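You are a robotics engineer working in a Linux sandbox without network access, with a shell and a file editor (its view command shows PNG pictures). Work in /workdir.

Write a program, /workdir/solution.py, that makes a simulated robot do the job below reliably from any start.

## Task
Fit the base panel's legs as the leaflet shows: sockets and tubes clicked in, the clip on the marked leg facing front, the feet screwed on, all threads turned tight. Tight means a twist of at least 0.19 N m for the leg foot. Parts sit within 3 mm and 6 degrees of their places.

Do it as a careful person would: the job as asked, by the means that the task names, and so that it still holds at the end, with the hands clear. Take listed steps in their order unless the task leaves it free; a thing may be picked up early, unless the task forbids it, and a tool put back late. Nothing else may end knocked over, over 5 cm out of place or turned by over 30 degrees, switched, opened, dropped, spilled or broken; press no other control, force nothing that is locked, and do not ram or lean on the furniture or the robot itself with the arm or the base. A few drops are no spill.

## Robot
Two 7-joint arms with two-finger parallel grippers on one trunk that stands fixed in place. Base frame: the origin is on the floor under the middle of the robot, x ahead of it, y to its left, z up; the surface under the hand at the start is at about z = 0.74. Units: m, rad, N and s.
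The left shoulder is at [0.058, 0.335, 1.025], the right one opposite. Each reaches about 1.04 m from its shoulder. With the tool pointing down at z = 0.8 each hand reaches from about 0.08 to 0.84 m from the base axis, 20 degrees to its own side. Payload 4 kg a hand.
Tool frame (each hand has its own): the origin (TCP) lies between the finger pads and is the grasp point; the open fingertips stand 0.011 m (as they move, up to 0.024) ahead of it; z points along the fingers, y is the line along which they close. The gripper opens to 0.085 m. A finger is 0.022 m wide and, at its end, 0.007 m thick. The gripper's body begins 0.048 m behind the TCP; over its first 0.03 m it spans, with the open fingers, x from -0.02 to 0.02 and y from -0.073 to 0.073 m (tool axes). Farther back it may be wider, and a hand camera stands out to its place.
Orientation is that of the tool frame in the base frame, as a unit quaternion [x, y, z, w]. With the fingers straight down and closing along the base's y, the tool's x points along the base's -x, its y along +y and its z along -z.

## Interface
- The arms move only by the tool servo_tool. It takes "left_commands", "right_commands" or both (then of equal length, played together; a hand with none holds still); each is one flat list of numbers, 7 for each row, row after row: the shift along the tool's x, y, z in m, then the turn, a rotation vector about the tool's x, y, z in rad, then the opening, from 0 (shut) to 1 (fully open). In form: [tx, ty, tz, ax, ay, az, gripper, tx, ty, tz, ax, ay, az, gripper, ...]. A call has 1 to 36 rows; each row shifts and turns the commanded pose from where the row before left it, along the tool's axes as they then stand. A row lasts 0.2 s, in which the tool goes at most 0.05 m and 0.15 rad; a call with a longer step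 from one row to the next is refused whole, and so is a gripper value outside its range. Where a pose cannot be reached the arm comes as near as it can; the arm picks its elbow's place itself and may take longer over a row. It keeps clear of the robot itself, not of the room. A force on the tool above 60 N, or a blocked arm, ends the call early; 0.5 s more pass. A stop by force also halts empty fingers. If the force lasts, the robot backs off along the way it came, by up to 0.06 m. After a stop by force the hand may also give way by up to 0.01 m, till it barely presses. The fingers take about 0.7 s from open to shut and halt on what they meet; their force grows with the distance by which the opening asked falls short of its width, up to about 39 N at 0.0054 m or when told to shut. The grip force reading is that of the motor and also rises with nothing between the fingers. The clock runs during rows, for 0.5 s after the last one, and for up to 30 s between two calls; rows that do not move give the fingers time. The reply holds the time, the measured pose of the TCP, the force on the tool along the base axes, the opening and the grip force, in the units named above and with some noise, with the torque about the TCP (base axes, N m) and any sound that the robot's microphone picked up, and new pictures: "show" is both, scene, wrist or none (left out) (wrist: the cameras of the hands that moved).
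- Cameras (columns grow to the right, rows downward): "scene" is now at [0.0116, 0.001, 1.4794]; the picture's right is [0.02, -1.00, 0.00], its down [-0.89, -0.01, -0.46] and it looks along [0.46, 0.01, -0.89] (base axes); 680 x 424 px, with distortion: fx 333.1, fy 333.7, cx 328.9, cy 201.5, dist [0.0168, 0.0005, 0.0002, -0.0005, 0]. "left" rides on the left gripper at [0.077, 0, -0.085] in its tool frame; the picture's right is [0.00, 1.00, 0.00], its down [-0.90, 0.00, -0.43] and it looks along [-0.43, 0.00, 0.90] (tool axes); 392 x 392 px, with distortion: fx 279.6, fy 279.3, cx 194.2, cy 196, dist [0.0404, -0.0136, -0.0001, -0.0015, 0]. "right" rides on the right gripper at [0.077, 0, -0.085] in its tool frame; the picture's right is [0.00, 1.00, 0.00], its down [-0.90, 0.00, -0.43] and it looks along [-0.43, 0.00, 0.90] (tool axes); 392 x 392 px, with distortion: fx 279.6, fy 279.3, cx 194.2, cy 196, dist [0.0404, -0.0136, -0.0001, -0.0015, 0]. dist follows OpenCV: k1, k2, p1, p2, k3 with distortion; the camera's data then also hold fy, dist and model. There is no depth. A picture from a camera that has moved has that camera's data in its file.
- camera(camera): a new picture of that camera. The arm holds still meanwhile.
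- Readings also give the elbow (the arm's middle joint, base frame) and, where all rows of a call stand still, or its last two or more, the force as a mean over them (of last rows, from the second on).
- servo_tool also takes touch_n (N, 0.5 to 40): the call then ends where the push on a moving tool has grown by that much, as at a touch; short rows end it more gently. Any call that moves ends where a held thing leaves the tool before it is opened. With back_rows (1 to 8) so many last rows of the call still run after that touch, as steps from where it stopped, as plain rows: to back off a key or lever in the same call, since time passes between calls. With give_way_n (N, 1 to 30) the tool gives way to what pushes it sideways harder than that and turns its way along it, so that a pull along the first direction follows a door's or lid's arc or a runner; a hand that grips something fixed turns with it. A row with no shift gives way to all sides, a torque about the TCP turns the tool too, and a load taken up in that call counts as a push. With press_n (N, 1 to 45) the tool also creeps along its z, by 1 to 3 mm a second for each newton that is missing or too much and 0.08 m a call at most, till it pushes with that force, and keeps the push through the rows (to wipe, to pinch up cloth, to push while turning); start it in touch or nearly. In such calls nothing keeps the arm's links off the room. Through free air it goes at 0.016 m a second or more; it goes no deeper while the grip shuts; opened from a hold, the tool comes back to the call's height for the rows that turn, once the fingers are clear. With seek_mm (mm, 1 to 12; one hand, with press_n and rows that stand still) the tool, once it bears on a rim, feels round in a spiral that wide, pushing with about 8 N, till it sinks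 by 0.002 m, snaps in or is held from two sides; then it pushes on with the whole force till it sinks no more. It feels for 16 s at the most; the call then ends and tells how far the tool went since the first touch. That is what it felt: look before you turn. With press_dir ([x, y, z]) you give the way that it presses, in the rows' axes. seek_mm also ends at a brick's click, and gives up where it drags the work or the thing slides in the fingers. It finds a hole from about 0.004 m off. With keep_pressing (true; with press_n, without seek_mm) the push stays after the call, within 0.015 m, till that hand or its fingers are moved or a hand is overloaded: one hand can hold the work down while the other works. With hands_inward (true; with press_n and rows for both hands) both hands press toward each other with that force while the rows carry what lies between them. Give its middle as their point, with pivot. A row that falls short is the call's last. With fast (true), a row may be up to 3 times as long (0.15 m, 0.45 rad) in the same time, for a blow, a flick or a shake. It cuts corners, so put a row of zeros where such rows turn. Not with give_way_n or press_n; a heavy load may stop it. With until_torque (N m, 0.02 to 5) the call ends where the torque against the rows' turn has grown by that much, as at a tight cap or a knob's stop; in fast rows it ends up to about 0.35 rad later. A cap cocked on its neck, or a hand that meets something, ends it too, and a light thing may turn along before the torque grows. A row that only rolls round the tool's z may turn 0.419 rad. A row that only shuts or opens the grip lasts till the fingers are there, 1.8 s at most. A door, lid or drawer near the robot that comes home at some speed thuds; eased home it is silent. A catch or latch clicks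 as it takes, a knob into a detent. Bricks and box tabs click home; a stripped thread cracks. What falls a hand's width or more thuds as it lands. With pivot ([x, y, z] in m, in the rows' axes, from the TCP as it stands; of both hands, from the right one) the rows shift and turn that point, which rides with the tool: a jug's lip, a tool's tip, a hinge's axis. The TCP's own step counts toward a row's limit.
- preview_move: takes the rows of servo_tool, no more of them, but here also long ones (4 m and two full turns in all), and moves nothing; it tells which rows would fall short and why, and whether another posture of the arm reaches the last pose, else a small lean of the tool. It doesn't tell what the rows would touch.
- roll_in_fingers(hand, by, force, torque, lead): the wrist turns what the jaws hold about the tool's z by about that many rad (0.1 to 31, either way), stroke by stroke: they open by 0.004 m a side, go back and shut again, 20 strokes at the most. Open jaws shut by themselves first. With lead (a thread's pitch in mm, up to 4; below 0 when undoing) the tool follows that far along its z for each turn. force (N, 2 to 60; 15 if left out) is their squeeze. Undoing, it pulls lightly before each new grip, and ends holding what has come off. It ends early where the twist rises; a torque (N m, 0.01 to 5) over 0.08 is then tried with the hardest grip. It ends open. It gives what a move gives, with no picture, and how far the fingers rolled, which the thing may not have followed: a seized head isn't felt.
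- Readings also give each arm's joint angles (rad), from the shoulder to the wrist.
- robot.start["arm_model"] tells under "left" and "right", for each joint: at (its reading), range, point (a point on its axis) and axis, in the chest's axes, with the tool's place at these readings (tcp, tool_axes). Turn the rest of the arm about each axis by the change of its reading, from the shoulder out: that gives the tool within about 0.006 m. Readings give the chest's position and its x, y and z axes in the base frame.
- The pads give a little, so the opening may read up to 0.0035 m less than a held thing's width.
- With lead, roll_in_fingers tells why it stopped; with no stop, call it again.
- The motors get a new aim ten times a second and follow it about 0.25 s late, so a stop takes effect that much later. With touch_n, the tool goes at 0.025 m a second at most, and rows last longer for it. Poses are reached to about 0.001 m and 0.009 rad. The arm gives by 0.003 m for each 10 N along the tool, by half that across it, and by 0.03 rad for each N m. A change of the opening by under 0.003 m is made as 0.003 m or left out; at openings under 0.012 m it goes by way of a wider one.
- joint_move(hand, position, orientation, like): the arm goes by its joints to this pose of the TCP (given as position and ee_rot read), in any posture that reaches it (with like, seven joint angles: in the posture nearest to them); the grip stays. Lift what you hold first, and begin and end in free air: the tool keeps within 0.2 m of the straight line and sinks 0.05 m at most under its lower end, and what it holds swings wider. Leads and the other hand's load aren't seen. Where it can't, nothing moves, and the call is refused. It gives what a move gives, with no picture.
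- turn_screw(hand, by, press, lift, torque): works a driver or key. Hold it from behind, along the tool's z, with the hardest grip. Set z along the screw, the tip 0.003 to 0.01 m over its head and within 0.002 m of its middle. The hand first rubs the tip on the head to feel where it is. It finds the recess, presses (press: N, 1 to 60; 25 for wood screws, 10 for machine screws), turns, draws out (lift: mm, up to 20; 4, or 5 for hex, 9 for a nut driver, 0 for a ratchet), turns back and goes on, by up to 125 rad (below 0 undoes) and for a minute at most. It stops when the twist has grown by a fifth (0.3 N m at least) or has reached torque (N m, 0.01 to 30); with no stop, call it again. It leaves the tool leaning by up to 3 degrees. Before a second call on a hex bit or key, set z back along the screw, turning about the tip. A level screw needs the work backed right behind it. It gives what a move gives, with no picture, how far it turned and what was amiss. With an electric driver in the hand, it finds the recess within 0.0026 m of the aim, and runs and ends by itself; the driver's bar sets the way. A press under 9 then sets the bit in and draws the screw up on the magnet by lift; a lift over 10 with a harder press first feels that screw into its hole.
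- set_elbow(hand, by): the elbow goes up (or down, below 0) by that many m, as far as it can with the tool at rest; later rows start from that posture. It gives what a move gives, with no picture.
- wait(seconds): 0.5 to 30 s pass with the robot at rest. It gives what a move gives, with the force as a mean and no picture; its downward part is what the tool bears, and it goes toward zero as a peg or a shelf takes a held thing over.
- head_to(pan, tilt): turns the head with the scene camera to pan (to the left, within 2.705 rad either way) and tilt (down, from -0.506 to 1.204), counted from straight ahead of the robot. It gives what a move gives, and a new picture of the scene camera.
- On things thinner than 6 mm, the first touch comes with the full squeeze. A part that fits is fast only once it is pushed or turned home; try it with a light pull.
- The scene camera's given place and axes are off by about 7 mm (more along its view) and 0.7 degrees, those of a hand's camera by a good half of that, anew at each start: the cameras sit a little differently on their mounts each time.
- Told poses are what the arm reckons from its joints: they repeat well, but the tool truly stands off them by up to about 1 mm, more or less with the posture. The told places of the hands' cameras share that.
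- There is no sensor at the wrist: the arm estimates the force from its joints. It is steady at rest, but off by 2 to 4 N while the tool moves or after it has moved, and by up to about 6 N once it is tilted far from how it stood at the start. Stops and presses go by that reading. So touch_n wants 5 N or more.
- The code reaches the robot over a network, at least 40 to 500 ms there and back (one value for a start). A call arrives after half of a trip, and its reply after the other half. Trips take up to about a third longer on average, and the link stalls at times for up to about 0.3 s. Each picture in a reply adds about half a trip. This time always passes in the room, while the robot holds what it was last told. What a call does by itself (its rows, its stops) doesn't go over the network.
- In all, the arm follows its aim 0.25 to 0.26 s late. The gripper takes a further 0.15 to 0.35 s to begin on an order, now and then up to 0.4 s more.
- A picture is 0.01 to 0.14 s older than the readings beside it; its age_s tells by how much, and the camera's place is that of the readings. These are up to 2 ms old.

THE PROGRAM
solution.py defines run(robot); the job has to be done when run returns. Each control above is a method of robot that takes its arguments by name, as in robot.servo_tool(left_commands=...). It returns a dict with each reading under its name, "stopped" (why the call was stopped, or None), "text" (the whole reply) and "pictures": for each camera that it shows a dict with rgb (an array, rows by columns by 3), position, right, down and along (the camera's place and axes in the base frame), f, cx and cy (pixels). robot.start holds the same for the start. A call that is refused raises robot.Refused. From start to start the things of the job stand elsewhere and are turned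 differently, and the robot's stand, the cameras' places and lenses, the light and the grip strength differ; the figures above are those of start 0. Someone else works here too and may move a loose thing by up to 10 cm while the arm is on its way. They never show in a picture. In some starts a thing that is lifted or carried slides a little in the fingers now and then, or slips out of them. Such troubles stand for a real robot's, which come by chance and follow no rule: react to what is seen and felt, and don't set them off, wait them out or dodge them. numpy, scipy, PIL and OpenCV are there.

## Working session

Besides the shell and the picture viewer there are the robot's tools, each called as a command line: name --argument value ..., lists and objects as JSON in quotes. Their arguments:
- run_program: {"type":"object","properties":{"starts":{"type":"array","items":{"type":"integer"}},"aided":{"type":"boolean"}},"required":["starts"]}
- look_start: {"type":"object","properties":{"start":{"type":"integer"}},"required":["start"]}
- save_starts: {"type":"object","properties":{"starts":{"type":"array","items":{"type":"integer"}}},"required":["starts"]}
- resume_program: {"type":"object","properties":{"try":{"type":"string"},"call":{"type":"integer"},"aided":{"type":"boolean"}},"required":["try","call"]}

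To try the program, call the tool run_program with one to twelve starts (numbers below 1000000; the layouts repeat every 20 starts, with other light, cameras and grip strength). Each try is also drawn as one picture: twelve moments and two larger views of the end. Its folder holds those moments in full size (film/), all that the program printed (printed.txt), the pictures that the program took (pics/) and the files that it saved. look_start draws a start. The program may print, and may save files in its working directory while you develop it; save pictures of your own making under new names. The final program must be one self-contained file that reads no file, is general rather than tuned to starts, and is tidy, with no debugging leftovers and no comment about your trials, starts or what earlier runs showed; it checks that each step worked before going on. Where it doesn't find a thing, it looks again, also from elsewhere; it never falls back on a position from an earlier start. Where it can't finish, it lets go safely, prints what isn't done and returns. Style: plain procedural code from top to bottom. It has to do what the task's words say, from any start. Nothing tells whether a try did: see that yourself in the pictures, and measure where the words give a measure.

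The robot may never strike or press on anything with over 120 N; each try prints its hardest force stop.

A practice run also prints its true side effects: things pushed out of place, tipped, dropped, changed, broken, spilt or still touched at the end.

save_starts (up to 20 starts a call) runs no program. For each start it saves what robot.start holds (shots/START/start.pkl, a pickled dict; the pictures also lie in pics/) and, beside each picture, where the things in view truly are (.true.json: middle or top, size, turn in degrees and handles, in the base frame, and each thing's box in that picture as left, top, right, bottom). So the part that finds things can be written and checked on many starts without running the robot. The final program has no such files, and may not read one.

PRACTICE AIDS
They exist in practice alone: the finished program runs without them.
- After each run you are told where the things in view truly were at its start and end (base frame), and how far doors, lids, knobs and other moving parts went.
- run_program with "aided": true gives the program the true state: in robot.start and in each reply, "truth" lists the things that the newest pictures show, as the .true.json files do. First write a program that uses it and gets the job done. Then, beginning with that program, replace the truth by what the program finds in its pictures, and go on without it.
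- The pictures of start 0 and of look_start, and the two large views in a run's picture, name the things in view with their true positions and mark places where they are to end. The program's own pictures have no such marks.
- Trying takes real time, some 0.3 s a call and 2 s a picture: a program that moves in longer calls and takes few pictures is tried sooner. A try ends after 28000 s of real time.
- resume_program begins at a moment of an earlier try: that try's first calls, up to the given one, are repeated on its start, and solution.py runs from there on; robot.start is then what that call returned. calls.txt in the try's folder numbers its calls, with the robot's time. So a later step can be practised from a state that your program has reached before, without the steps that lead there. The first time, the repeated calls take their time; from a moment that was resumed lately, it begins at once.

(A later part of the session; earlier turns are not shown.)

View /workdir/v/m0.png

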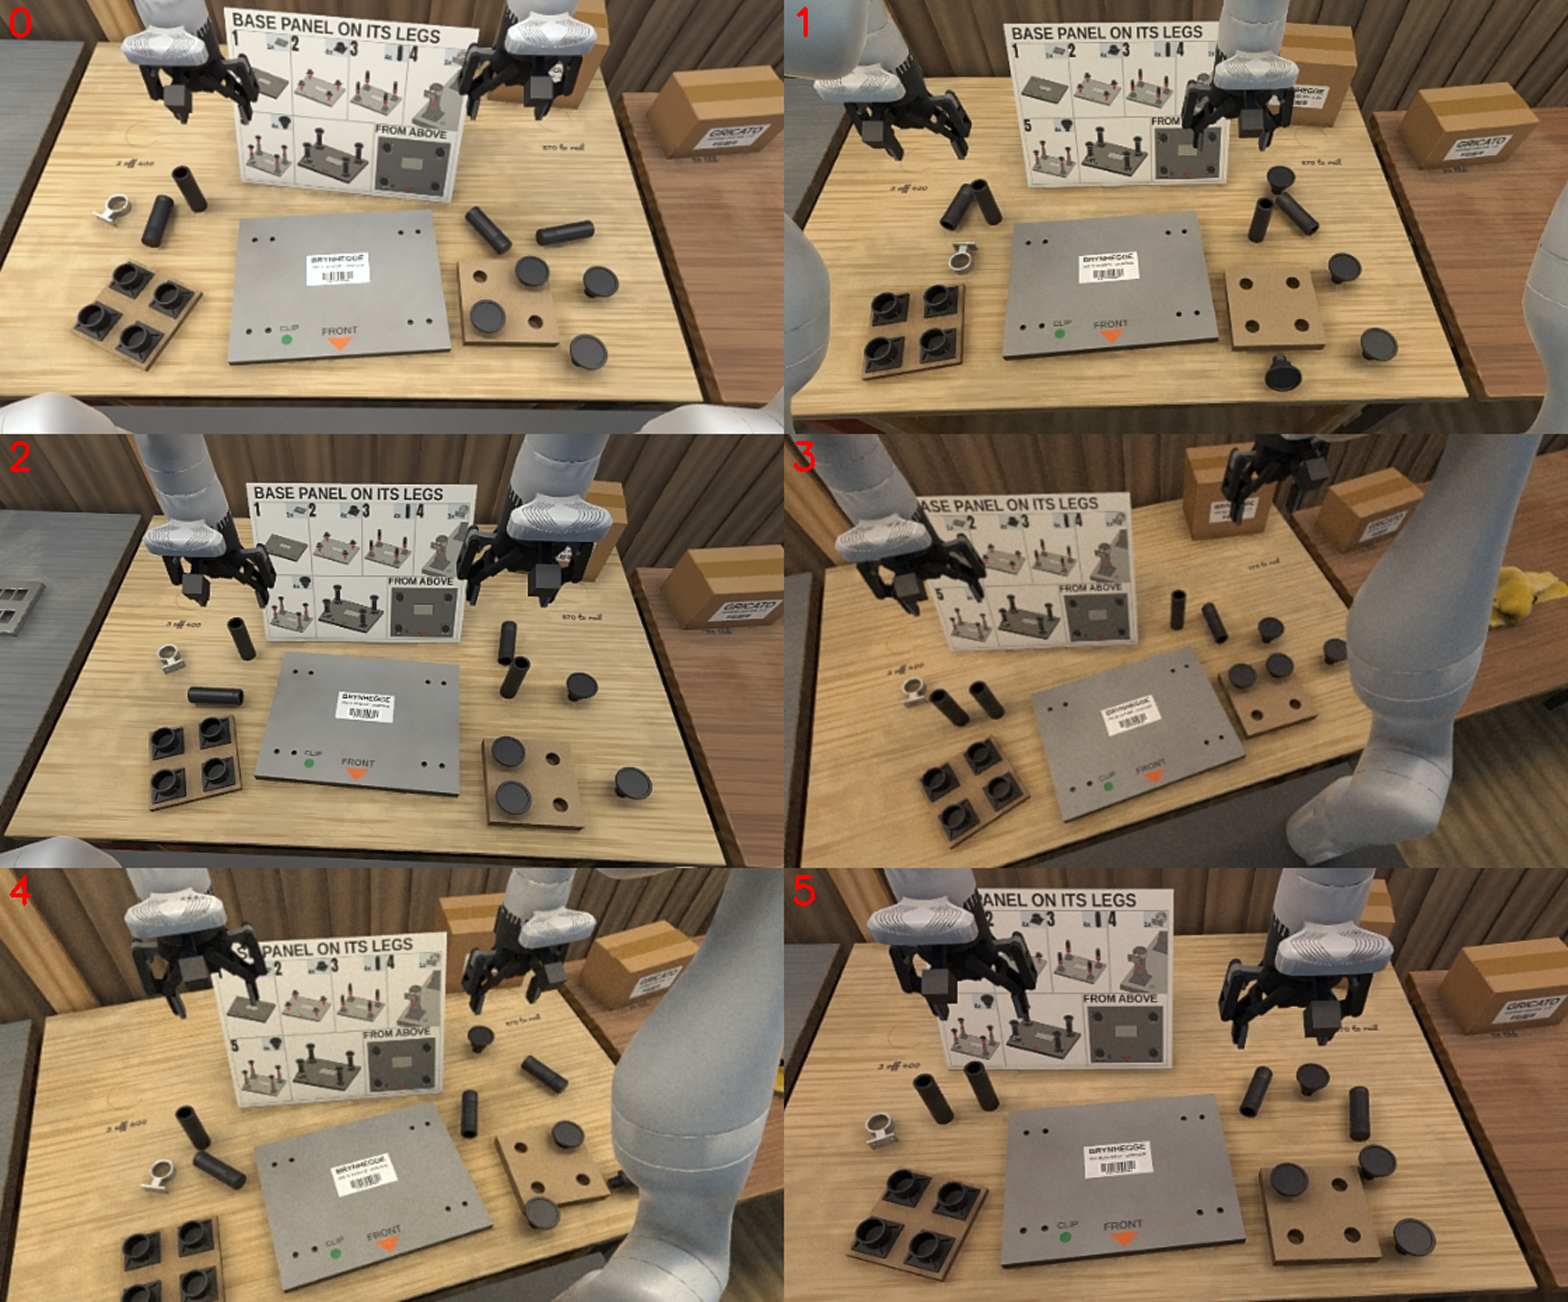

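View /workdir/v/m6.png

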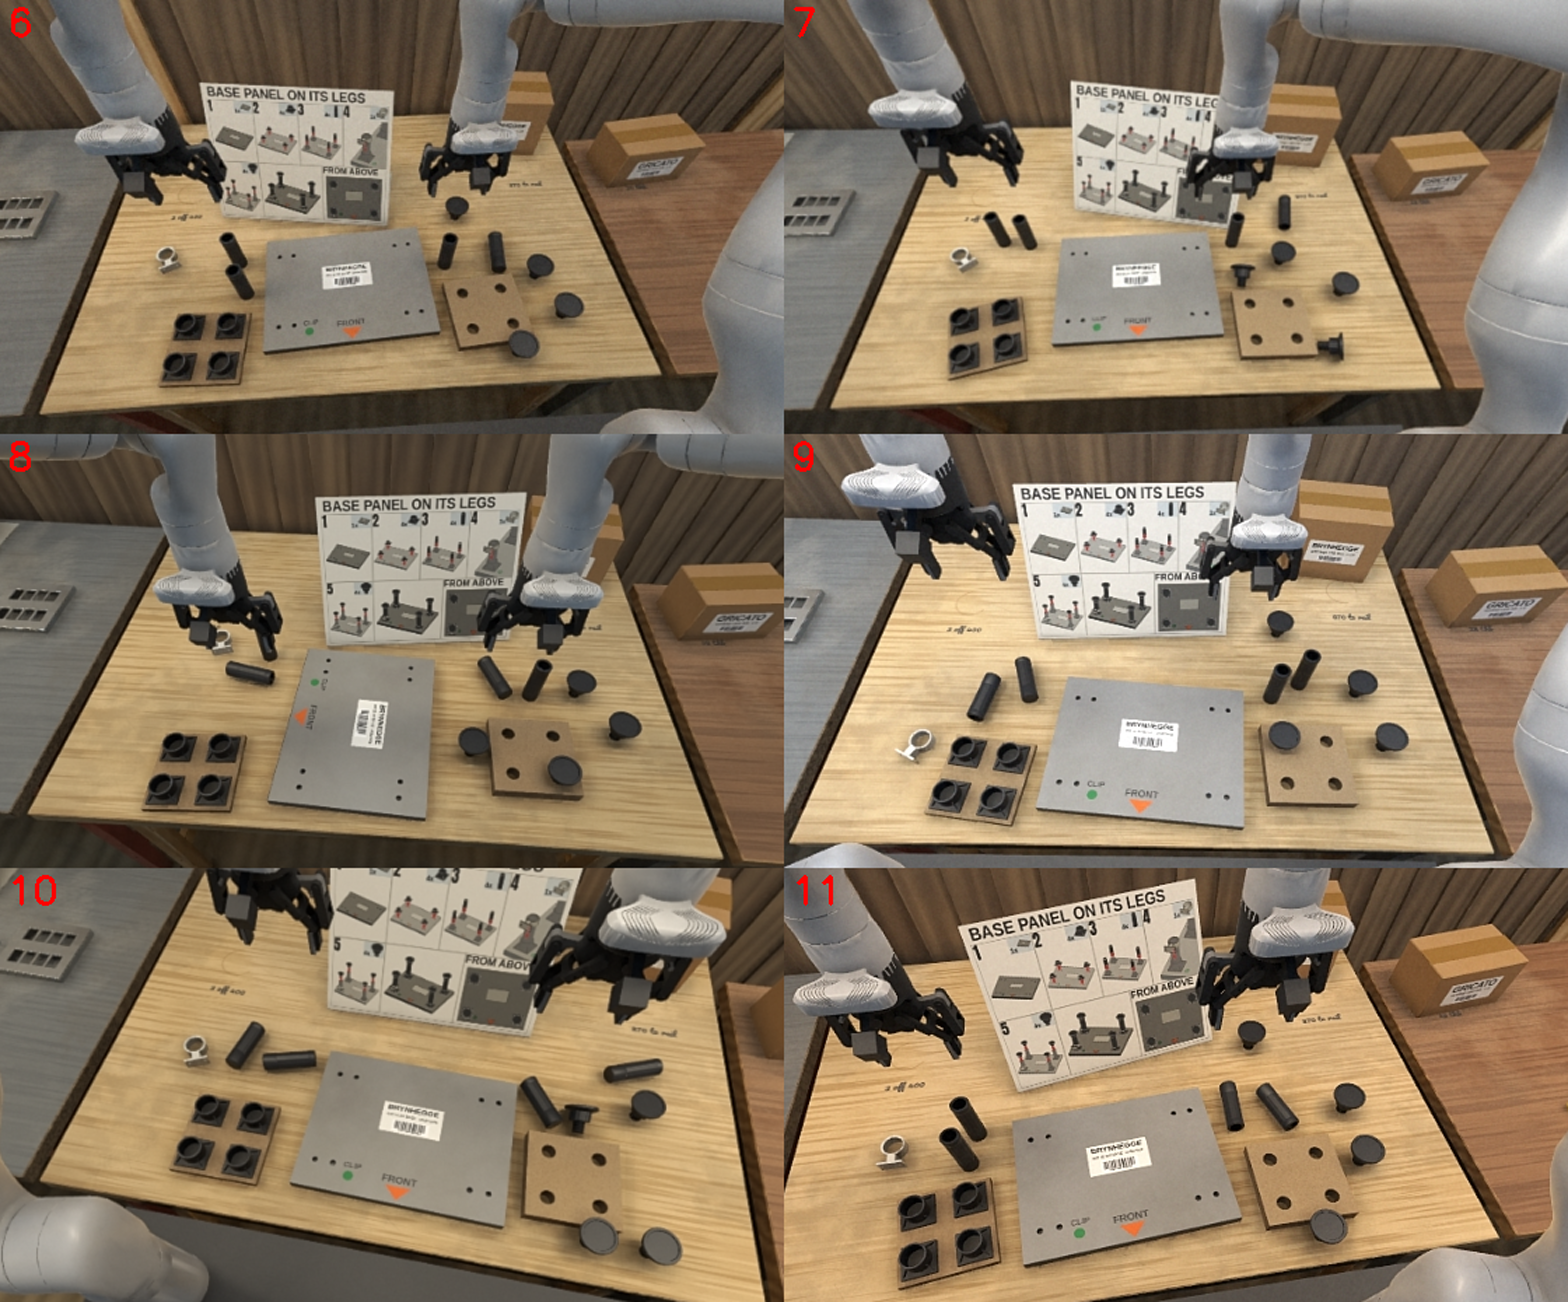

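View /workdir/v/m12.png

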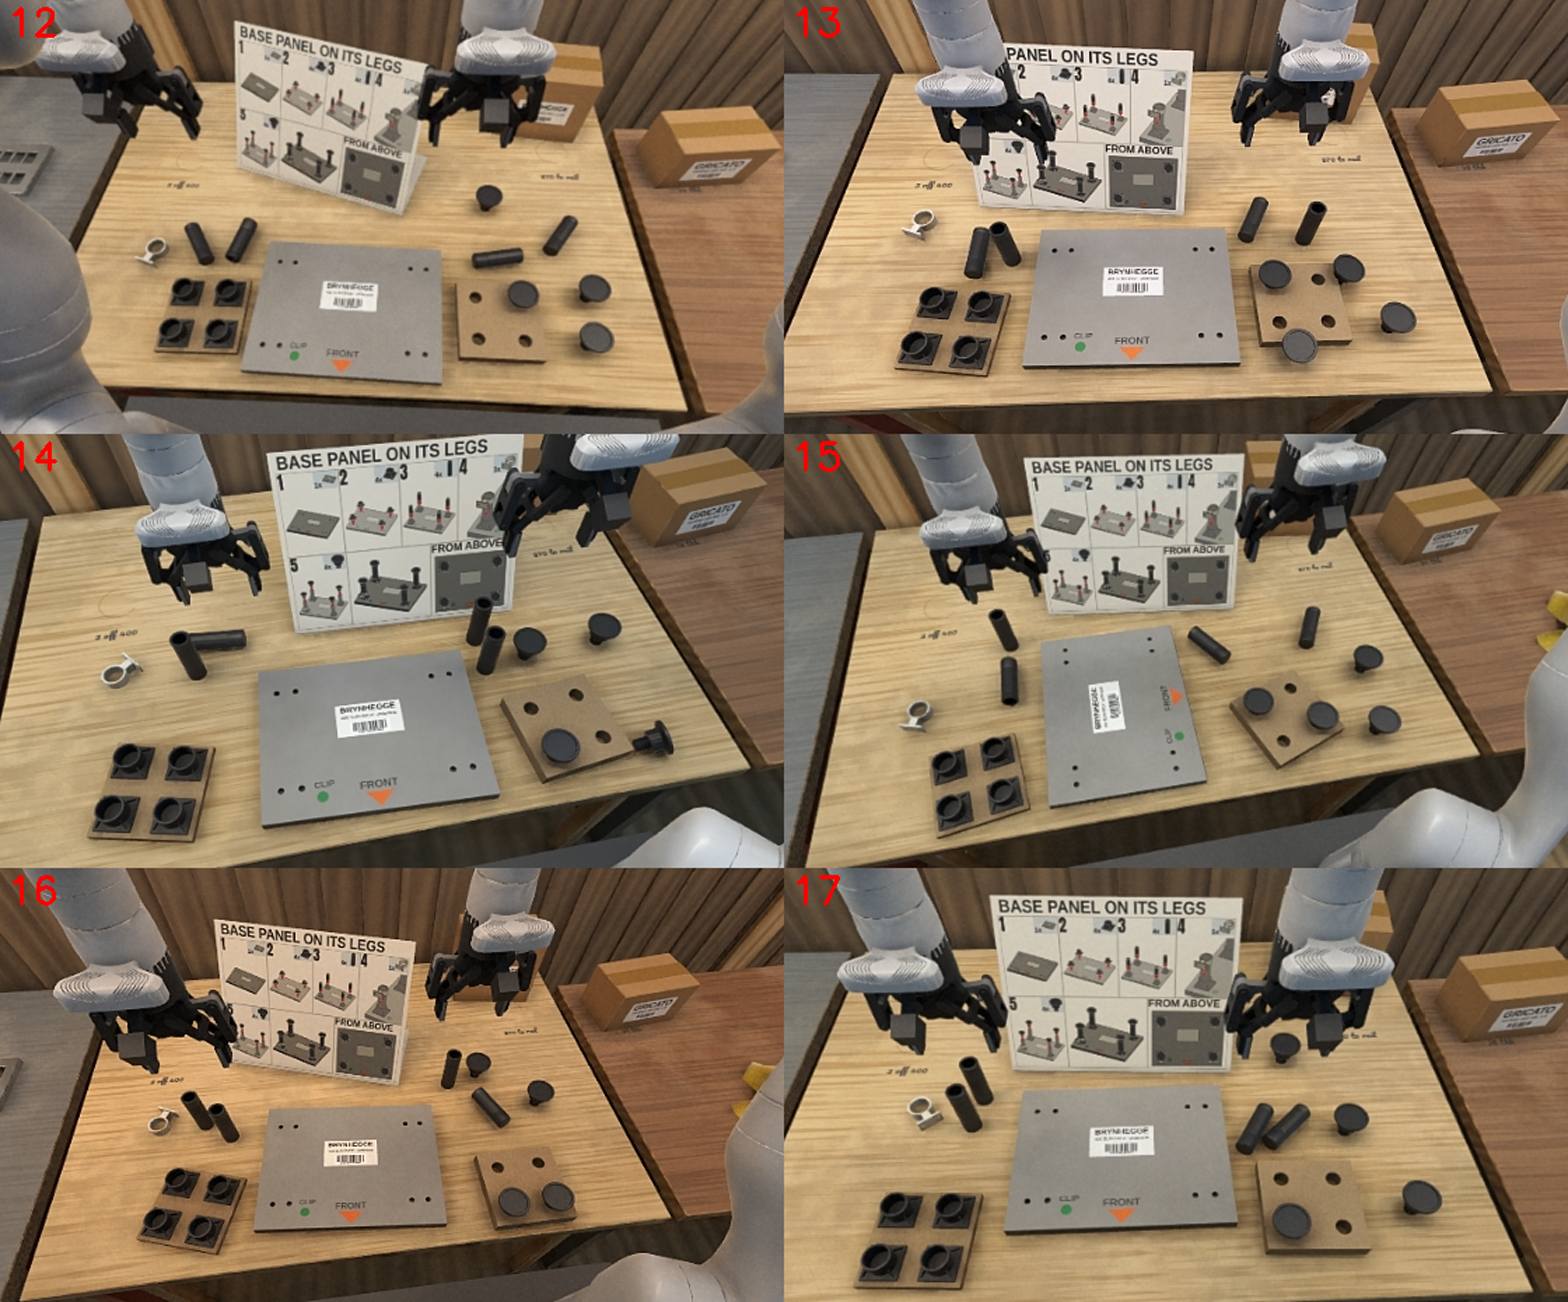

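```bash
cd /workdir; cat > tr.py <<'E'
import json,glob,pickle
for s in range(20):
    th={}
    for c in ('scene','left','right'):
        for t in json.load(open(f'shots/{s}/pics/000_{c}.true.json'))['things']:
            th[(t['name'],tuple(t['centre']))]=t
    d=pickle.load(open(f'shots/{s}/start.pkl','rb'))
    print('==',s,'head',d['head pan, tilt'],'chest',d['chest position'], 'L',d['left_position'][2],'R',d['right_position'][2])
    o={}
    for k in sorted(th):
        t=th[k]
        o.setdefault(t['name'],[]).append(f"({t['centre'][0]:.2f},{t['centre'][1]:.2f},{t['centre'][2]:.3f} y{t['yaw']:.0f} t{t['tilt']})")
    for n,v in o.items():
        if n=='leg socket': v=v[:1]+[str(len(v))]
        print('  ',n.split()[-1],' '.join(v), [t['size'] for t in th.values() if t['name']==n][0] if n in('unit base panel',) else '')
E
python3 tr.py
```

```text
== 0 head [0.016, 1.091] chest [0.0001, 0.0001, 1.0248] L 0.9835 R 1.0196
   board (0.34,-0.22,0.752 y-90 t0) 
   leaflet (0.68,0.06,0.873 y-96 t0) 
   clip (0.53,0.51,0.751 y-115 t0) 
   foot (0.24,-0.33,0.764 y-104 t0) (0.30,-0.18,0.767 y-90 t0) (0.37,-0.38,0.764 y-56 t0) (0.39,-0.26,0.767 y-90 t0) 
   socket (0.27,0.39,0.761 y-115 t0) 4 
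   tube (0.48,-0.35,0.756 y102 t90) (0.49,-0.20,0.756 y-145 t90) (0.50,0.41,0.756 y176 t90) (0.55,0.35,0.790 y-97 t0) 
   panel (0.38,0.07,0.749 y-86 t0) [0.364, 0.28, 0.018]
== 1 head [-0.026, 1.023] chest [0.0, -0.0, 1.0247] L 0.9928 R 1.0132
   board (0.40,-0.22,0.752 y-90 t0) 
   clip (0.52,0.35,0.751 y90 t0) 
   foot (0.28,-0.22,0.759 y88 t67) (0.31,-0.38,0.764 y12 t0) (0.46,-0.35,0.764 y-31 t0) (0.68,-0.28,0.764 y-77 t0) 
   socket (0.32,0.44,0.761 y-81 t0) 4 
   tube (0.56,-0.22,0.790 y-100 t0) (0.60,-0.30,0.756 y31 t90) (0.62,0.31,0.790 y-117 t0) (0.64,0.38,0.756 y-15 t90) 
   board (0.37,0.40,0.746 y-81 t0) 
   panel (0.46,0.07,0.749 y-86 t0) [0.364, 0.28, 0.018]
== 2 head [0.044, 1.052] chest [-0.0001, 0.0, 1.0249] L 0.9921 R 1.0719
   leaflet (0.71,0.05,0.873 y-88 t0) 
   clip (0.56,0.45,0.751 y-58 t0) 
   foot (0.26,-0.22,0.767 y-91 t0) (0.30,-0.43,0.764 y-88 t0) (0.35,-0.22,0.767 y-91 t0) (0.50,-0.38,0.764 y-85 t0) 
   socket (0.27,0.37,0.761 y-73 t0) 4 
   tube (0.46,0.33,0.756 y89 t90) (0.50,-0.25,0.790 y-78 t0) (0.58,0.29,0.790 y-81 t0) (0.62,-0.26,0.756 y-10 t90) 
   board (0.33,0.34,0.746 y-73 t0) 
   panel (0.43,0.04,0.749 y-93 t0) [0.364, 0.28, 0.018]
== 3 head [-0.316, 1.084] chest [0.0, 0.0, 1.0248] L 1.017 R 1.0768
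   leaflet (0.71,0.03,0.873 y-105 t0) 
   clip (0.58,0.33,0.751 y-89 t0) 
   foot (0.39,-0.55,0.764 y145 t0) (0.39,-0.41,0.767 y-90 t0) (0.39,-0.33,0.767 y-90 t0) (0.49,-0.44,0.764 y80 t0) 
   socket (0.28,0.26,0.761 y-71 t0) 4 
   tube (0.48,0.18,0.790 y-75 t0) (0.49,0.25,0.790 y-82 t0) (0.56,-0.34,0.756 y-2 t90) (0.59,-0.26,0.790 y-123 t0) 
   board (0.33,0.24,0.746 y-71 t0) 
   panel (0.36,-0.09,0.749 y-87 t0) [0.364, 0.28, 0.018]
== 4 head [-0.284, 1.028] chest [0.0001, -0.0001, 1.0248] L 1.0737 R 1.0122
   board (0.33,-0.45,0.752 y-95 t0) 
   leaflet (0.69,-0.14,0.873 y-101 t0) 
   clip (0.51,0.24,0.751 y-113 t0) 
   foot (0.24,-0.38,0.764 y8 t0) (0.27,-0.56,0.759 y87 t66) (0.37,-0.50,0.767 y-95 t0) (0.65,-0.45,0.764 y-128 t0) 
   socket (0.29,0.19,0.761 y-91 t0) 4 
   tube (0.48,-0.36,0.756 y-23 t90) (0.49,0.13,0.756 y-137 t90) (0.54,-0.55,0.756 y-155 t90) (0.57,0.16,0.790 y-98 t0) 
   panel (0.39,-0.12,0.749 y-88 t0) [0.364, 0.28, 0.018]
== 5 head [-0.04, 0.997] chest [0.0002, 0.0001, 1.0247] L 1.0475 R 1.0662
   board (0.36,-0.27,0.752 y-91 t0) 
   leaflet (0.78,0.14,0.873 y-92 t0) 
   clip (0.55,0.45,0.751 y-69 t0) 
   foot (0.30,-0.39,0.764 y128 t0) (0.40,-0.23,0.767 y-91 t0) (0.43,-0.37,0.764 y104 t0) (0.61,-0.31,0.764 y-123 t0) 
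   socket (0.33,0.32,0.761 y-108 t0) 4 
   tube (0.54,-0.38,0.756 y167 t90) (0.58,0.35,0.790 y-66 t0) (0.60,-0.21,0.756 y-26 t90) (0.60,0.27,0.790 y-73 t0) 
   panel (0.45,0.04,0.749 y-86 t0) [0.364, 0.28, 0.018]
== 6 head [-0.051, 1.016] chest [0.0001, -0.0001, 1.0248] L 1.0467 R 0.9849
   board (0.39,-0.25,0.752 y-86 t0) 
   clip (0.57,0.46,0.751 y-65 t0) 
   foot (0.29,-0.30,0.764 y-95 t0) (0.37,-0.41,0.764 y50 t0) (0.47,-0.38,0.764 y-175 t0) (0.66,-0.23,0.764 y-39 t0) 
   socket (0.30,0.29,0.761 y-92 t0) 4 
   tube (0.47,0.27,0.790 y-98 t0) (0.52,-0.18,0.790 y-78 t0) (0.53,-0.31,0.756 y173 t90) (0.55,0.30,0.790 y-105 t0) 
   board (0.34,0.34,0.746 y-92 t0) 
   panel (0.47,0.04,0.749 y-86 t0) [0.364, 0.28, 0.018]
== 7 head [-0.03, 1.007] chest [0.0, -0.0, 1.0247] L 1.0846 R 0.9947
   board (0.38,-0.25,0.752 y-90 t0) 
   leaflet (0.78,-0.02,0.873 y-101 t0) 
   clip (0.57,0.46,0.751 y-48 t0) 
   foot (0.32,-0.36,0.759 y-11 t67) (0.46,-0.42,0.764 y57 t0) (0.49,-0.20,0.759 y-95 t67) (0.55,-0.30,0.764 y-44 t0) 
   socket (0.32,0.39,0.761 y-76 t0) 4 
   tube (0.60,-0.20,0.790 y-73 t0) (0.61,0.30,0.790 y-59 t0) (0.62,0.37,0.790 y-99 t0) (0.69,-0.35,0.756 y-12 t90) 
   panel (0.49,0.04,0.749 y-88 t0) [0.364, 0.28, 0.018]
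== 8 head [0.063, 0.972] chest [0.0, -0.0001, 1.0249] L 0.984 R 0.9868
   board (0.45,-0.27,0.752 y-90 t0) 
   clip (0.70,0.39,0.751 y-73 t0) 
   foot (0.40,-0.31,0.767 y-90 t0) (0.46,-0.16,0.764 y93 t0) (0.51,-0.44,0.764 y144 t0) (0.61,-0.38,0.764 y-6 t0) 
   socket (0.33,0.40,0.761 y-87 t0) 4 
   tube (0.60,-0.29,0.790 y-101 t0) (0.61,0.30,0.756 y78 t90) (0.63,-0.21,0.756 y-157 t90) (0.67,0.28,0.790 y-74 t0) 
   board (0.38,0.35,0.746 y-87 t0) 
   panel (0.50,0.06,0.749 y177 t0) [0.364, 0.28, 0.018]
== 9 head [0.012, 1.045] chest [-0.0, -0.0001, 1.0247] L 1.0741 R 0.989
   board (0.33,-0.27,0.752 y-90 t0) 
   leaflet (0.73,0.07,0.873 y-87 t0) 
   clip (0.36,0.46,0.751 y-117 t0) 
   foot (0.37,-0.23,0.767 y-90 t0) (0.38,-0.43,0.764 y110 t0) (0.50,-0.40,0.764 y116 t0) (0.66,-0.26,0.764 y-29 t0) 
   socket (0.25,0.29,0.761 y-97 t0) 4 
   tube (0.47,0.36,0.756 y-10 t90) (0.48,-0.22,0.790 y-124 t0) (0.51,0.28,0.756 y-161 t90) (0.52,-0.28,0.790 y-105 t0) 
   panel (0.36,0.03,0.749 y-95 t0) [0.364, 0.28, 0.018]
== 10 head [0.182, 1.141] chest [0.0, -0.0001, 1.0248] L 1.0377 R 1.0555
   board (0.34,-0.27,0.752 y-90 t0) 
   clip (0.49,0.46,0.751 y-66 t0) 
   foot (0.25,-0.30,0.764 y14 t0) (0.25,-0.39,0.764 y175 t0) (0.46,-0.28,0.759 y-58 t66) (0.50,-0.39,0.764 y155 t0) 
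   socket (0.27,0.29,0.761 y-90 t0) 4 
   tube (0.49,-0.21,0.757 y122 t90) (0.49,0.27,0.756 y106 t90) (0.51,0.36,0.756 y167 t90) (0.59,-0.38,0.756 y111 t90) 
   board (0.32,0.34,0.746 y-90 t0) 
   panel (0.39,0.02,0.749 y-91 t0) [0.364, 0.28, 0.018]
== 11 head [-0.152, 1.044] chest [-0.0, -0.0001, 1.0249] L 0.9986 R 1.0722
   board (0.33,-0.31,0.752 y-90 t0) 
   clip (0.50,0.40,0.751 y-89 t0) 
   foot (0.23,-0.32,0.764 y-88 t0) (0.35,-0.44,0.764 y0 t0) (0.47,-0.45,0.764 y-28 t0) (0.66,-0.31,0.764 y-163 t0) 
   socket (0.28,0.33,0.761 y-83 t0) 4 
   tube (0.45,0.26,0.790 y-94 t0) (0.48,-0.32,0.756 y19 t90) (0.50,-0.23,0.756 y-3 t90) (0.52,0.25,0.790 y-74 t0) 
   board (0.33,0.29,0.746 y-83 t0) 
   panel (0.40,-0.01,0.749 y-86 t0) [0.364, 0.28, 0.018]
== 12 head [0.051, 1.079] chest [0.0002, 0.0001, 1.0249] L 1.0578 R 1.0884
   board (0.33,-0.20,0.752 y-90 t0) 
   clip (0.46,0.51,0.751 y-108 t0) 
   foot (0.29,-0.37,0.764 y144 t0) (0.37,-0.25,0.767 y-90 t0) (0.39,-0.39,0.764 y159 t0) (0.61,-0.20,0.764 y-48 t0) 
   socket (0.28,0.41,0.761 y-89 t0) 4 
   tube (0.47,-0.22,0.756 y101 t90) (0.48,0.41,0.756 y-147 t90) (0.49,0.33,0.756 y-12 t90) (0.53,-0.35,0.756 y145 t90) 
   board (0.32,0.36,0.746 y-89 t0) 
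   panel (0.35,0.09,0.749 y-91 t0) [0.364, 0.28, 0.018]
== 13 head [-0.028, 1.042] chest [-0.0, 0.0002, 1.0249] L 1.0135 R 1.0388
   board (0.40,-0.27,0.752 y-90 t0) 
   leaflet (0.72,0.13,0.873 y-95 t0) 
   clip (0.59,0.45,0.751 y-111 t0) 
   foot (0.30,-0.25,0.765 y111 t8) (0.35,-0.42,0.764 y-161 t0) (0.44,-0.23,0.767 y-90 t0) (0.45,-0.36,0.765 y47 t8) 
   socket (0.32,0.30,0.761 y-97 t0) 4 
   tube (0.51,0.26,0.790 y-92 t0) (0.52,0.32,0.756 y179 t90) (0.54,-0.31,0.790 y-86 t0) (0.58,-0.21,0.756 y154 t90) 
   panel (0.43,0.03,0.749 y-91 t0) [0.364, 0.28, 0.018]
== 14 head [-0.182, 1.038] chest [-0.0, -0.0001, 1.0247] L 0.9799 R 1.0682
   board (0.35,-0.40,0.752 y-82 t0) 
   clip (0.61,0.34,0.751 y42 t0) 
   foot (0.30,-0.52,0.759 y-144 t67) (0.30,-0.36,0.767 y-82 t0) (0.51,-0.39,0.764 y-111 t0) (0.52,-0.53,0.764 y158 t0) 
   socket (0.32,0.24,0.761 y-103 t0) 4 
   tube (0.50,-0.31,0.790 y-104 t0) (0.57,-0.31,0.790 y-99 t0) (0.58,0.20,0.790 y-80 t0) (0.64,0.16,0.756 y-95 t90) 
   board (0.37,0.27,0.746 y-103 t0) 
   panel (0.41,-0.08,0.749 y-93 t0) [0.364, 0.28, 0.018]
== 15 head [-0.182, 1.051] chest [-0.0001, 0.0001, 1.0249] L 1.0032 R 1.0707
   board (0.37,-0.33,0.752 y-70 t0) 
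   clip (0.49,0.37,0.751 y-106 t0) 
   foot (0.31,-0.49,0.764 y-173 t0) (0.34,-0.38,0.767 y-70 t0) (0.39,-0.27,0.767 y-70 t0) (0.46,-0.52,0.764 y-34 t0) 
   socket (0.29,0.29,0.761 y-81 t0) 4 
   tube (0.54,0.20,0.756 y1 t90) (0.56,-0.22,0.756 y-147 t90) (0.57,-0.45,0.756 y151 t90) (0.64,0.20,0.790 y-67 t0) 
   board (0.34,0.26,0.746 y-81 t0) 
   panel (0.45,-0.01,0.749 y0 t0) [0.364, 0.28, 0.018]
== 16 head [-0.122, 1.038] chest [0.0001, -0.0001, 1.0248] L 1.0766 R 1.0556
   board (0.32,-0.35,0.752 y-90 t0) 
   clip (0.57,0.39,0.751 y66 t0) 
   foot (0.28,-0.31,0.767 y-90 t0) (0.28,-0.39,0.767 y-90 t0) (0.53,-0.45,0.764 y170 t0) (0.63,-0.33,0.764 y17 t0) 
   socket (0.31,0.27,0.761 y-108 t0) 4 
   tube (0.52,-0.34,0.756 y-157 t90) (0.53,0.24,0.790 y-72 t0) (0.56,0.30,0.790 y-95 t0) (0.61,-0.26,0.790 y-98 t0) 
   board (0.36,0.30,0.746 y-108 t0) 
   panel (0.42,-0.01,0.749 y-95 t0) [0.364, 0.28, 0.018]
== 17 head [-0.054, 1.005] chest [0.0, -0.0001, 1.0244] L 1.019 R 1.0628
   board (0.38,-0.26,0.752 y-92 t0) 
   clip (0.60,0.40,0.751 y-53 t0) 
   foot (0.34,-0.22,0.767 y-92 t0) (0.37,-0.43,0.764 y106 t0) (0.53,-0.36,0.764 y60 t0) (0.70,-0.28,0.764 y148 t0) 
   socket (0.30,0.31,0.761 y-93 t0) 4 
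   tube (0.53,-0.20,0.756 y149 t90) (0.53,-0.25,0.756 y133 t90) (0.57,0.30,0.790 y-68 t0) (0.63,0.29,0.790 y-71 t0) 
   board (0.35,0.35,0.746 y-93 t0) 
   panel (0.49,0.04,0.749 y-90 t0) [0.364, 0.28, 0.018]
== 18 head [-0.133, 1.052] chest [-0.0, 0.0002, 1.025] L 1.0884 R 1.0576
   board (0.37,-0.31,0.752 y-88 t0) 
   clip (0.57,0.40,0.751 y-98 t0) 
   foot (0.32,-0.27,0.767 y-88 t0) (0.35,-0.48,0.764 y22 t0) (0.57,-0.44,0.764 y-41 t0) (0.73,-0.30,0.764 y-80 t0) 
   socket (0.35,0.25,0.761 y-94 t0) 4 
   tube (0.54,0.23,0.790 y-103 t0) (0.56,0.29,0.790 y-81 t0) (0.57,-0.32,0.756 y0 t90) (0.57,-0.24,0.756 y168 t90) 
   board (0.40,0.29,0.746 y-94 t0) 
   panel (0.46,-0.00,0.749 y-92 t0) [0.364, 0.28, 0.018]
== 19 head [0.08, 1.065] chest [-0.0, -0.0, 1.0248] L 1.0773 R 1.0667
   board (0.34,-0.22,0.752 y-90 t0) 
   clip (0.58,0.48,0.751 y-119 t0) 
   foot (0.29,-0.40,0.764 y155 t0) (0.30,-0.18,0.767 y-90 t0) (0.42,-0.36,0.764 y-35 t0) (0.58,-0.28,0.764 y-118 t0) 
   socket (0.29,0.45,0.761 y-88 t0) 4 
   tube (0.46,0.40,0.790 y-125 t0) (0.48,-0.25,0.756 y130 t90) (0.48,-0.16,0.790 y-81 t0) (0.55,0.33,0.790 y-78 t0) 
   board (0.34,0.41,0.746 y-88 t0) 
   panel (0.40,0.08,0.749 y-80 t0) [0.364, 0.28, 0.018]
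```

```bash
cd /workdir; mkdir -p dev; cat > dev/lib0.py <<'E'
import numpy as np, cv2, time
from scipy.spatial.transform import Rotation as Rot
np.set_printoptions(precision=4, suppress=True)
S={}
def upd(r):
    S['r']=r
    return r
def pose(h):
    r=S['r']
    return np.array(r[h+'_position']), Rot.from_quat(r[h+'_ee_rot']).as_matrix()
def unit(v):
    v=np.array(v,float); return v/np.linalg.norm(v)
def down(yaw=0, pitch=0):
    R0=np.array([[-1,0,0],[0,1,0],[0,0,-1.]])
    return Rot.from_euler('z',yaw,degrees=True).as_matrix()@Rot.from_euler('y',-pitch,degrees=True).as_matrix()@R0
def rows_to(p0,R0,p1,R1,g,step=0.04,astep=0.14):
    rv=Rot.from_matrix(R0.T@R1).as_rotvec()
    n=max(1,int(np.ceil(max(np.linalg.norm(p1-p0)/step,np.linalg.norm(rv)/astep))))
    rows=[];R=R0
    for i in range(n):
        rows.append([*(R.T@(p1-p0)/n),*(rv/n),g])
        R=R@Rot.from_rotvec(rv/n).as_matrix()
    return rows
G={'left':1.0,'right':1.0}
def servo(h,rows,**k):
    for i in range(0,len(rows),36):
        r=upd(S['robot'].servo_tool(**{h+'_commands':[float(x) for row in rows[i:i+36] for x in row]},**k))
        if r['stopped']: print('STOP',r['stopped']); break
    return r
def go(h,p,R=None,g=None,step=0.04,**k):
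    p0,R0=pose(h)
    if R is None:R=R0
    if g is not None:G[h]=g
    r=servo(h,rows_to(p0,R0,np.array(p,float),R,G[h],step),**k)
    p1,R1=pose(h)
    print('go',h,np.array(p),'err',(p1-p)*1000,np.degrees(Rot.from_matrix(R1@R.T).as_rotvec()),'F',r[h+'_ft_force'],'t',r['time'])
    return r
def grip(h,g):
    G[h]=g
    r=servo(h,[[0,0,0,0,0,0,g]])
    print('grip',h,g,r[h+'_grip_width'],r[h+'_grip_force'])
    return r
def snap(c):
    r=upd(S['robot'].camera(camera=c)); return r['pictures'][c]
CAM=np.array([0.077,0,-0.085]); AL=unit([-0.43,0,0.90])
def look(h,target,dist,R):
    go(h,np.array(target)-R@(CAM+AL*dist),R)
    return snap(h)
def init(robot):
    S['robot']=robot; upd(robot.start)
E
cat dev/lib0.py > solution.py; cat >> solution.py <<'E'
def run(robot):
    init(robot)
    print(robot.start.get('truth'))
    go('right',[0.4,-0.4,1.05],down())
    go('left',[0.4,0.4,1.05],down())
    snap('scene')
    for z,x in ((0.94,0.66),(0.81,0.61)):
        for y in (0.19,0.06):
            look('left',[x,y,z],0.2,down(0,35))
    print(S['r']['text'])
    go('left',[0.4,0.4,1.05],down())
    for z,x in ((0.94,0.65),(0.81,0.60)):
        for y in (-0.08,):
            look('right',[x,y,z],0.2,down(0,35))
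    go('right',[0.4,-0.3,1.0],down())
    grip('left',1)
    look('left',[0.534,0.505,0.751],0.2,down(0,0))
    look('left',[0.534,0.505,0.751],0.2,down(70,0))
    look('left',[0.32,0.41,0.77],0.22,down(0,-20))
    look('left',[0.52,0.38,0.77],0.25,down(0,-20))
    look('left',[0.3,0.2,0.76],0.2,down(0,-20))
    look('right',[0.36,-0.37,0.77],0.18,down(0,20))
    look('right',[0.34,-0.22,0.77],0.22,down(0,-20))
    look('right',[0.49,-0.204,0.756],0.2,down(35,25))
E
```

```text
(no output)
```

run_program --starts '[0]' --aided true

```text
start 0: the program crashed; ended at 4 s after 3 calls; force stops 0; side effects: none; picture: runs/002_start0/film.png
truly, at the start (base frame, m): unit base panel middle [0.384, 0.072, 0.749], turned -86.0 degrees; leg clip middle [0.534, 0.505, 0.751], turned -115.0 degrees; leg socket middle [0.301, 0.47, 0.761], turned -115.0 degrees; leg tube middle [0.549, 0.351, 0.79], turned -97.0 degrees; leg foot middle [0.302, -0.178, 0.767], turned -90.0 degrees; leg socket middle [0.266, 0.393, 0.761], turned -115.0 degrees; leg tube middle [0.49, -0.204, 0.756], turned -145.0 degrees; leg foot middle [0.37, -0.377, 0.764], turned -56.0 degrees; leg socket middle [0.379, 0.434, 0.761], turned -115.0 degrees; leg tube middle [0.503, 0.415, 0.756], turned 176.0 degrees; leg foot middle [0.245, -0.331, 0.764], turned -104.0 degrees; leg socket middle [0.343, 0.357, 0.761], turned -115.0 degrees; leg tube middle [0.485, -0.347, 0.756], turned 102.0 degrees; leg foot middle [0.387, -0.263, 0.767], turned -90.0 degrees; leaflet middle [0.68, 0.058, 0.873], turned -96.0 degrees; foot board middle [0.345, -0.22, 0.752], turned -90.0 degrees
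truly, at the end (base frame, m): unit base panel middle [0.384, 0.072, 0.749], turned -86.0 degrees; leg clip middle [0.534, 0.505, 0.751], turned -115.0 degrees; leg socket middle [0.301, 0.47, 0.761], turned -115.0 degrees; leg tube middle [0.549, 0.351, 0.79], turned -97.0 degrees; leg foot middle [0.302, -0.178, 0.767], turned -90.0 degrees; leg socket middle [0.266, 0.393, 0.761], turned -115.0 degrees; leg tube middle [0.49, -0.204, 0.756], turned -145.0 degrees; leg foot middle [0.37, -0.377, 0.764], turned -56.0 degrees; leg socket middle [0.379, 0.434, 0.761], turned -115.0 degrees; leg tube middle [0.503, 0.415, 0.756], turned 176.0 degrees; leg foot middle [0.245, -0.331, 0.764], turned -104.0 degrees; leg socket middle [0.343, 0.357, 0.761], turned -115.0 degrees; leg tube middle [0.485, -0.347, 0.756], turned 102.0 degrees; leg foot middle [0.387, -0.263, 0.767], turned -90.0 degrees; socket board middle [0.322, 0.413, 0.746], turned -115.0 degrees; foot board middle [0.345, -0.22, 0.752], turned -90.0 degrees
: 'leg socket', 'centre': [0.266, 0.393, 0.761], 'size': [0.056, 0.056, 0.038], 'yaw': -115.0, 'tilt': 0, 'foot_top_z': [0.742, 0.78]}, {'name': 'leg tube', 'centre': [0.49, -0.204, 0.756], 'size': [0.033, 0.033, 0.1], 'yaw': -145.0, 'tilt': 90, 'foot_top_z': [0.74, 0.773]}, {'name': 'leg foot', 'centre': [0.37, -0.377, 0.764], 'size': [0.058, 0.058, 0.048], 'yaw': -56.0, 'tilt': 0, 'foot_top_z': [0.74, 0.788]}, {'name': 'leg socket', 'centre': [0.379, 0.434, 0.761], 'size': [0.056, 0.056, 0.038], 'yaw': -115.0, 'tilt': 0, 'foot_top_z': [0.742, 0.78]}, {'name': 'leg tube', 'centre': [0.503, 0.415, 0.756], 'size': [0.033, 0.033, 0.1], 'yaw': 176.0, 'tilt': 90, 'foot_top_z': [0.74, 0.773]}, {'name': 'leg foot', 'centre': [0.245, -0.331, 0.764], 'size':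 [0.058, 0.058, 0.048], 'yaw': -104.0, 'tilt': 0, 'foot_top_z': [0.74, 0.788]}, {'name': 'leg socket', 'centre': [0.343, 0.357, 0.761], 'size': [0.056, 0.056, 0.038], 'yaw': -115.0, 'tilt': 0, 'foot_top_z': [0.742, 0.78]}, {'name': 'leg tube', 'centre': [0.485, -0.347, 0.756], 'size': [0.033, 0.033, 0.1], 'yaw': 102.0, 'tilt': 90, 'foot_top_z': [0.74, 0.773]}, {'name': 'leg foot', 'centre': [0.387, -0.263, 0.767], 'size': [0.058, 0.058, 0.048], 'yaw': -90.0, 'tilt': 0, 'foot_top_z': [0.743, 0.791]}, {'name': 'leaflet', 'centre': [0.68, 0.058, 0.873], 'size': [0.42, 0.193, 0.265], 'yaw': -96.0, 'tilt': 0, 'foot_top_z': [0.74, 1.005]}, {'name': 'foot board', 'centre': [0.345, -0.22, 0.752], 'size': [0.156, 0.156, 0.025], 'yaw': -90.0, 'tilt': 0, 'foot_top_z': [0.74, 0.765]}]
go right [ 0.4  -0.4   1.05] err [-0.2 -0.2 -0.5] [ 0.2292  0.     -0.1146] F [0.7, -0.6, -1.0] t 2.3
go left [0.4  0.4  1.05] err [-0.4 -0.3 -0.1] [-0.1146 -0.2292  0.    ] F [-2.9, -1.3, -2.0] t 4.2
Traceback (most recent call last):
  File "solution.py", line 59, in run
    look('left',[x,y,z],0.2,down(0,35))
    ~~~~^^^^^^^^^^^^^^^^^^^^^^^^^^^^^^^
  File "solution.py", line 47, in look
    go(h,np.array(target)-R@(CAM+AL*dist),R)
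    ~~^^^^^^^^^^^^^^^^^^^^^^^^^^^^^^^^^^^^^^
  File "solution.py", line 31, in go
    p0,R0=pose(h)
          ~~~~^^^
  File "solution.py", line 10, in pose
    return np.array(r[h+'_position']), Rot.from_quat(r[h+'_ee_rot']).as_matrix()
                    ~^^^^^^^^^^^^^^^
KeyError: 'left_position'
```

```bash
cd /workdir; sed -i "s/r=upd(S\['robot'\].camera(camera=c)); return/r=S['robot'].camera(camera=c); return/" dev/lib0.py solution.py; sed -i "/print(robot.start.get('truth'))/d" solution.py; ls runs/*; cat runs/002_start0/calls.txt
```

```text
calls.txt
film
film.png
pics
printed.txt
solution.py
1 2.3 s servo_tool
2 4.2 s servo_tool
3 4.3 s camera
```

run_program --starts '[0]' --aided true

```text
start 0: the program ran to its end; ended at 45 s after 34 calls; force stops 0; side effects: none; picture: runs/003_start0/film.png
truly, at the start (base frame, m): unit base panel middle [0.384, 0.072, 0.749], turned -86.0 degrees; leg clip middle [0.534, 0.505, 0.751], turned -115.0 degrees; leg socket middle [0.301, 0.47, 0.761], turned -115.0 degrees; leg tube middle [0.549, 0.351, 0.79], turned -97.0 degrees; leg foot middle [0.302, -0.178, 0.767], turned -90.0 degrees; leg socket middle [0.266, 0.393, 0.761], turned -115.0 degrees; leg tube middle [0.49, -0.204, 0.756], turned -145.0 degrees; leg foot middle [0.37, -0.377, 0.764], turned -56.0 degrees; leg socket middle [0.379, 0.434, 0.761], turned -115.0 degrees; leg tube middle [0.503, 0.415, 0.756], turned 176.0 degrees; leg foot middle [0.245, -0.331, 0.764], turned -104.0 degrees; leg socket middle [0.343, 0.357, 0.761], turned -115.0 degrees; leg tube middle [0.485, -0.347, 0.756], turned 102.0 degrees; leg foot middle [0.387, -0.263, 0.767], turned -90.0 degrees; leaflet middle [0.68, 0.058, 0.873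], turned -96.0 degrees; foot board middle [0.345, -0.22, 0.752], turned -90.0 degrees
truly, at the end (base frame, m): unit base panel middle [0.384, 0.072, 0.749], turned -86.0 degrees; leg clip middle [0.534, 0.505, 0.751], turned -115.0 degrees; leg socket middle [0.301, 0.47, 0.761], turned -115.0 degrees; leg tube middle [0.549, 0.351, 0.79], turned -97.0 degrees; leg foot middle [0.302, -0.178, 0.767], turned -90.0 degrees; leg socket middle [0.266, 0.393, 0.761], turned -115.0 degrees; leg tube middle [0.49, -0.204, 0.756], turned -145.0 degrees; leg foot middle [0.37, -0.377, 0.764], turned -56.0 degrees; leg socket middle [0.379, 0.434, 0.761], turned -115.0 degrees; leg tube middle [0.503, 0.415, 0.756], turned 176.0 degrees; leg foot middle [0.245, -0.331, 0.764], turned -104.0 degrees; leg socket middle [0.343, 0.357, 0.761], turned -115.0 degrees; leg tube middle [0.485, -0.347, 0.756], turned 102.0 degrees; leg foot middle [0.387, -0.263, 0.767], turned -90.0 degrees; foot board middle [0.345, -0.22, 0.752], turned -90.0 degrees; socket board middle [0.322, 0.413, 0.746], turned -115.0 degrees
 [-0.7933 -0.1     0.7916] [ 0.1093 -0.2754  0.0345] F [-1.6, -0.1, -3.7] t 8.2
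go left [0.5477 0.19   0.8829] err [ 1.7067  0.3    -1.4084] [-0.4371  0.0869 -0.1378] F [-0.3, -1.2, -2.5] t 10.7
go left [0.5477 0.06   0.8829] err [-0.8933 -0.2     0.9916] [ 0.0345  0.0869 -0.1093] F [-1.4, 0.4, -1.0] t 13.0
time: 13.0
left_position: [0.5468, 0.0598, 0.8839]
left_ee_rot: [0.001, 0.954, 0.0, 0.3]
left_ft_force: [-1.4, 0.4, -1.0]
left_moment: [-0.04, -0.28, -0.13]
left_grip_width: 0.0851
left_grip_force: 0.0
left_joint angles: [0.272, 0.648, -0.649, 1.916, 1.452, 0.764, 1.236]
left_elbow: [0.3032, 0.269, 1.363]
right_position: [0.4003, -0.4001, 1.0494]
right_ee_rot: [0.002, 1.0, 0.001, -0.001]
right_ft_force: [-0.5, -1.1, 0.8]
right_moment: [0.16, -0.05, -0.08]
right_grip_width: 0.0851
right_grip_force: 0.2
right_joint angles: [-1.143, 0.276, -1.178, 1.709, 0.26, 1.335, 3.054]
right_elbow: [0.097, -0.433, 1.431]
left joints allow a turn about the tool's z of: [1.745, -4.363]
chest position: [0.0001, 0.0001, 1.0248]
chest axes: [[1.0, 0.0, 0.0], [0.0, 1.0, 0.0], [0.0, 0.0, 1.0]]
head pan, tilt: [0.016, 1.091]
go left [0.4  0.4  1.05] err [-1.1 -0.8 -1.1] [-0.1146 -0.573   0.    ] F [0.3, -0.8, -1.8] t 16.0
go right [ 0.5877 -0.08    1.0129] err [-1.0933 -0.1     0.1916] [ 0.0059 -0.1662  0.3624] F [-1.4, -0.9, -0.1] t 19.4
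go right [ 0.5377 -0.08    0.8829] err [-0.2933 -0.1    -0.2084] [-0.0689 -0.1662  0.2186] F [-1.0, -0.7, 0.7] t 21.2
go right [ 0.4 -0.3  1. ] err [-1.1  0.5  1. ] [ 0.3438 -0.1146  0.    ] F [0.2, -0.3, -0.8] t 23.5
grip left 1 0.0851 0.0
go left [0.5248 0.505  0.8465] err [-0.1799 -0.2     0.1392] [-0.2292  0.1146  0.    ] F [-3.7, -0.9, 0.6] t 27.1
go left [0.5308 0.4963 0.8465] err [0.5535 0.2641 0.1392] [ 0.4508 -0.2441  0.3691] F [-1.8, -2.0, -0.9] t 29.6
go left [0.3421 0.41   0.8828] err [-1.0555  1.4     0.7361] [-0.2654  0.0359 -0.1859] F [-1.7, 0.8, -1.3] t 32.5
go left [0.5392 0.38   0.9126] err [ 0.1394 -1.9    -0.2239] [-0.0398  0.1487 -0.2256] F [-1.2, 1.3, -3.8] t 34.4
go left [0.324  0.2    0.8529] err [-0.0854  1.3    -0.9572] [ 0.186  -0.3028 -0.2656] F [-2.2, 0.5, -2.5] t 37.0
go right [ 0.333  -0.37    0.8425] err [ 8.9394  9.4    20.4586] [ 0.0398  2.6383 -0.2256] F [-0.4, 0.5, -0.5] t 40.1
go right [ 0.3621 -0.22    0.8828] err [-0.9555  0.     -0.1639] [-0.1858  0.1487  0.2654] F [0.0, -0.1, 0.4] t 42.1
go right [ 0.4501 -0.2319  0.8386] err [0.2925 0.633  0.5798] [ 0.262   0.0119 -0.1237] F [-1.3, 0.9, -0.2] t 44.5
```

```bash
cd /workdir; ls runs/003_start0/pics; cat > dev/mont.py <<'E'
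import sys, cv2, numpy as np, glob, os
def mont(ims,out,cols=3,scale=1.0,labels=None):
    h=max(i.shape[0] for i in ims); w=max(i.shape[1] for i in ims)
    t=[]
    for k,i in enumerate(ims):
        c=np.zeros((h,w,3),np.uint8); c[:i.shape[0],:i.shape[1]]=i if i.ndim==3 else i[...,None]
        c=cv2.resize(c,None,fx=scale,fy=scale,interpolation=cv2.INTER_CUBIC if scale>1 else cv2.INTER_AREA)
        if labels: cv2.putText(c,labels[k],(3,14),0,0.5,(0,0,255),1)
        t.append(c)
    while len(t)%cols:t.append(np.zeros_like(t[0]))
    cv2.imwrite(out,np.vstack([np.hstack(t[i:i+cols]) for i in range(0,len(t),cols)]))
if __name__=='__main__':
    out,cols,scale,rot=sys.argv[1],int(sys.argv[2]),float(sys.argv[3]),int(sys.argv[4])
    fs=sys.argv[5:]
    ims=[cv2.imread(f) for f in fs]
    if rot: ims=[i[::-1,::-1].copy() for i in ims]
    mont(ims,out,cols,scale,[os.path.basename(f)[:-4] for f in fs])
E
python3 dev/mont.py v/a.png 3 1.6 1 $(ls runs/003_start0/pics/*_left.png runs/003_start0/pics/*_right.png | grep -v 000_ | sort | head -6); python3 dev/mont.py v/b.png 3 1.5 1 $(ls runs/003_start0/pics/*_left.png runs/003_start0/pics/*_right.png | grep -v 000_ | sort | tail -8)
```

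```text
000_left.json
000_left.png
000_right.json
000_right.png
000_scene.json
000_scene.png
003_scene.json
003_scene.png
005_left.json
005_left.png
007_left.json
007_left.png
010_left.json
010_left.png
012_left.json
012_left.png
016_right.json
016_right.png
019_right.json
019_right.png
024_left.json
024_left.png
026_left.json
026_left.png
029_left.json
029_left.png
031_left.json
031_left.png
033_left.json
033_left.png
036_right.json
036_right.png
038_right.json
038_right.png
040_right.json
040_right.png
```

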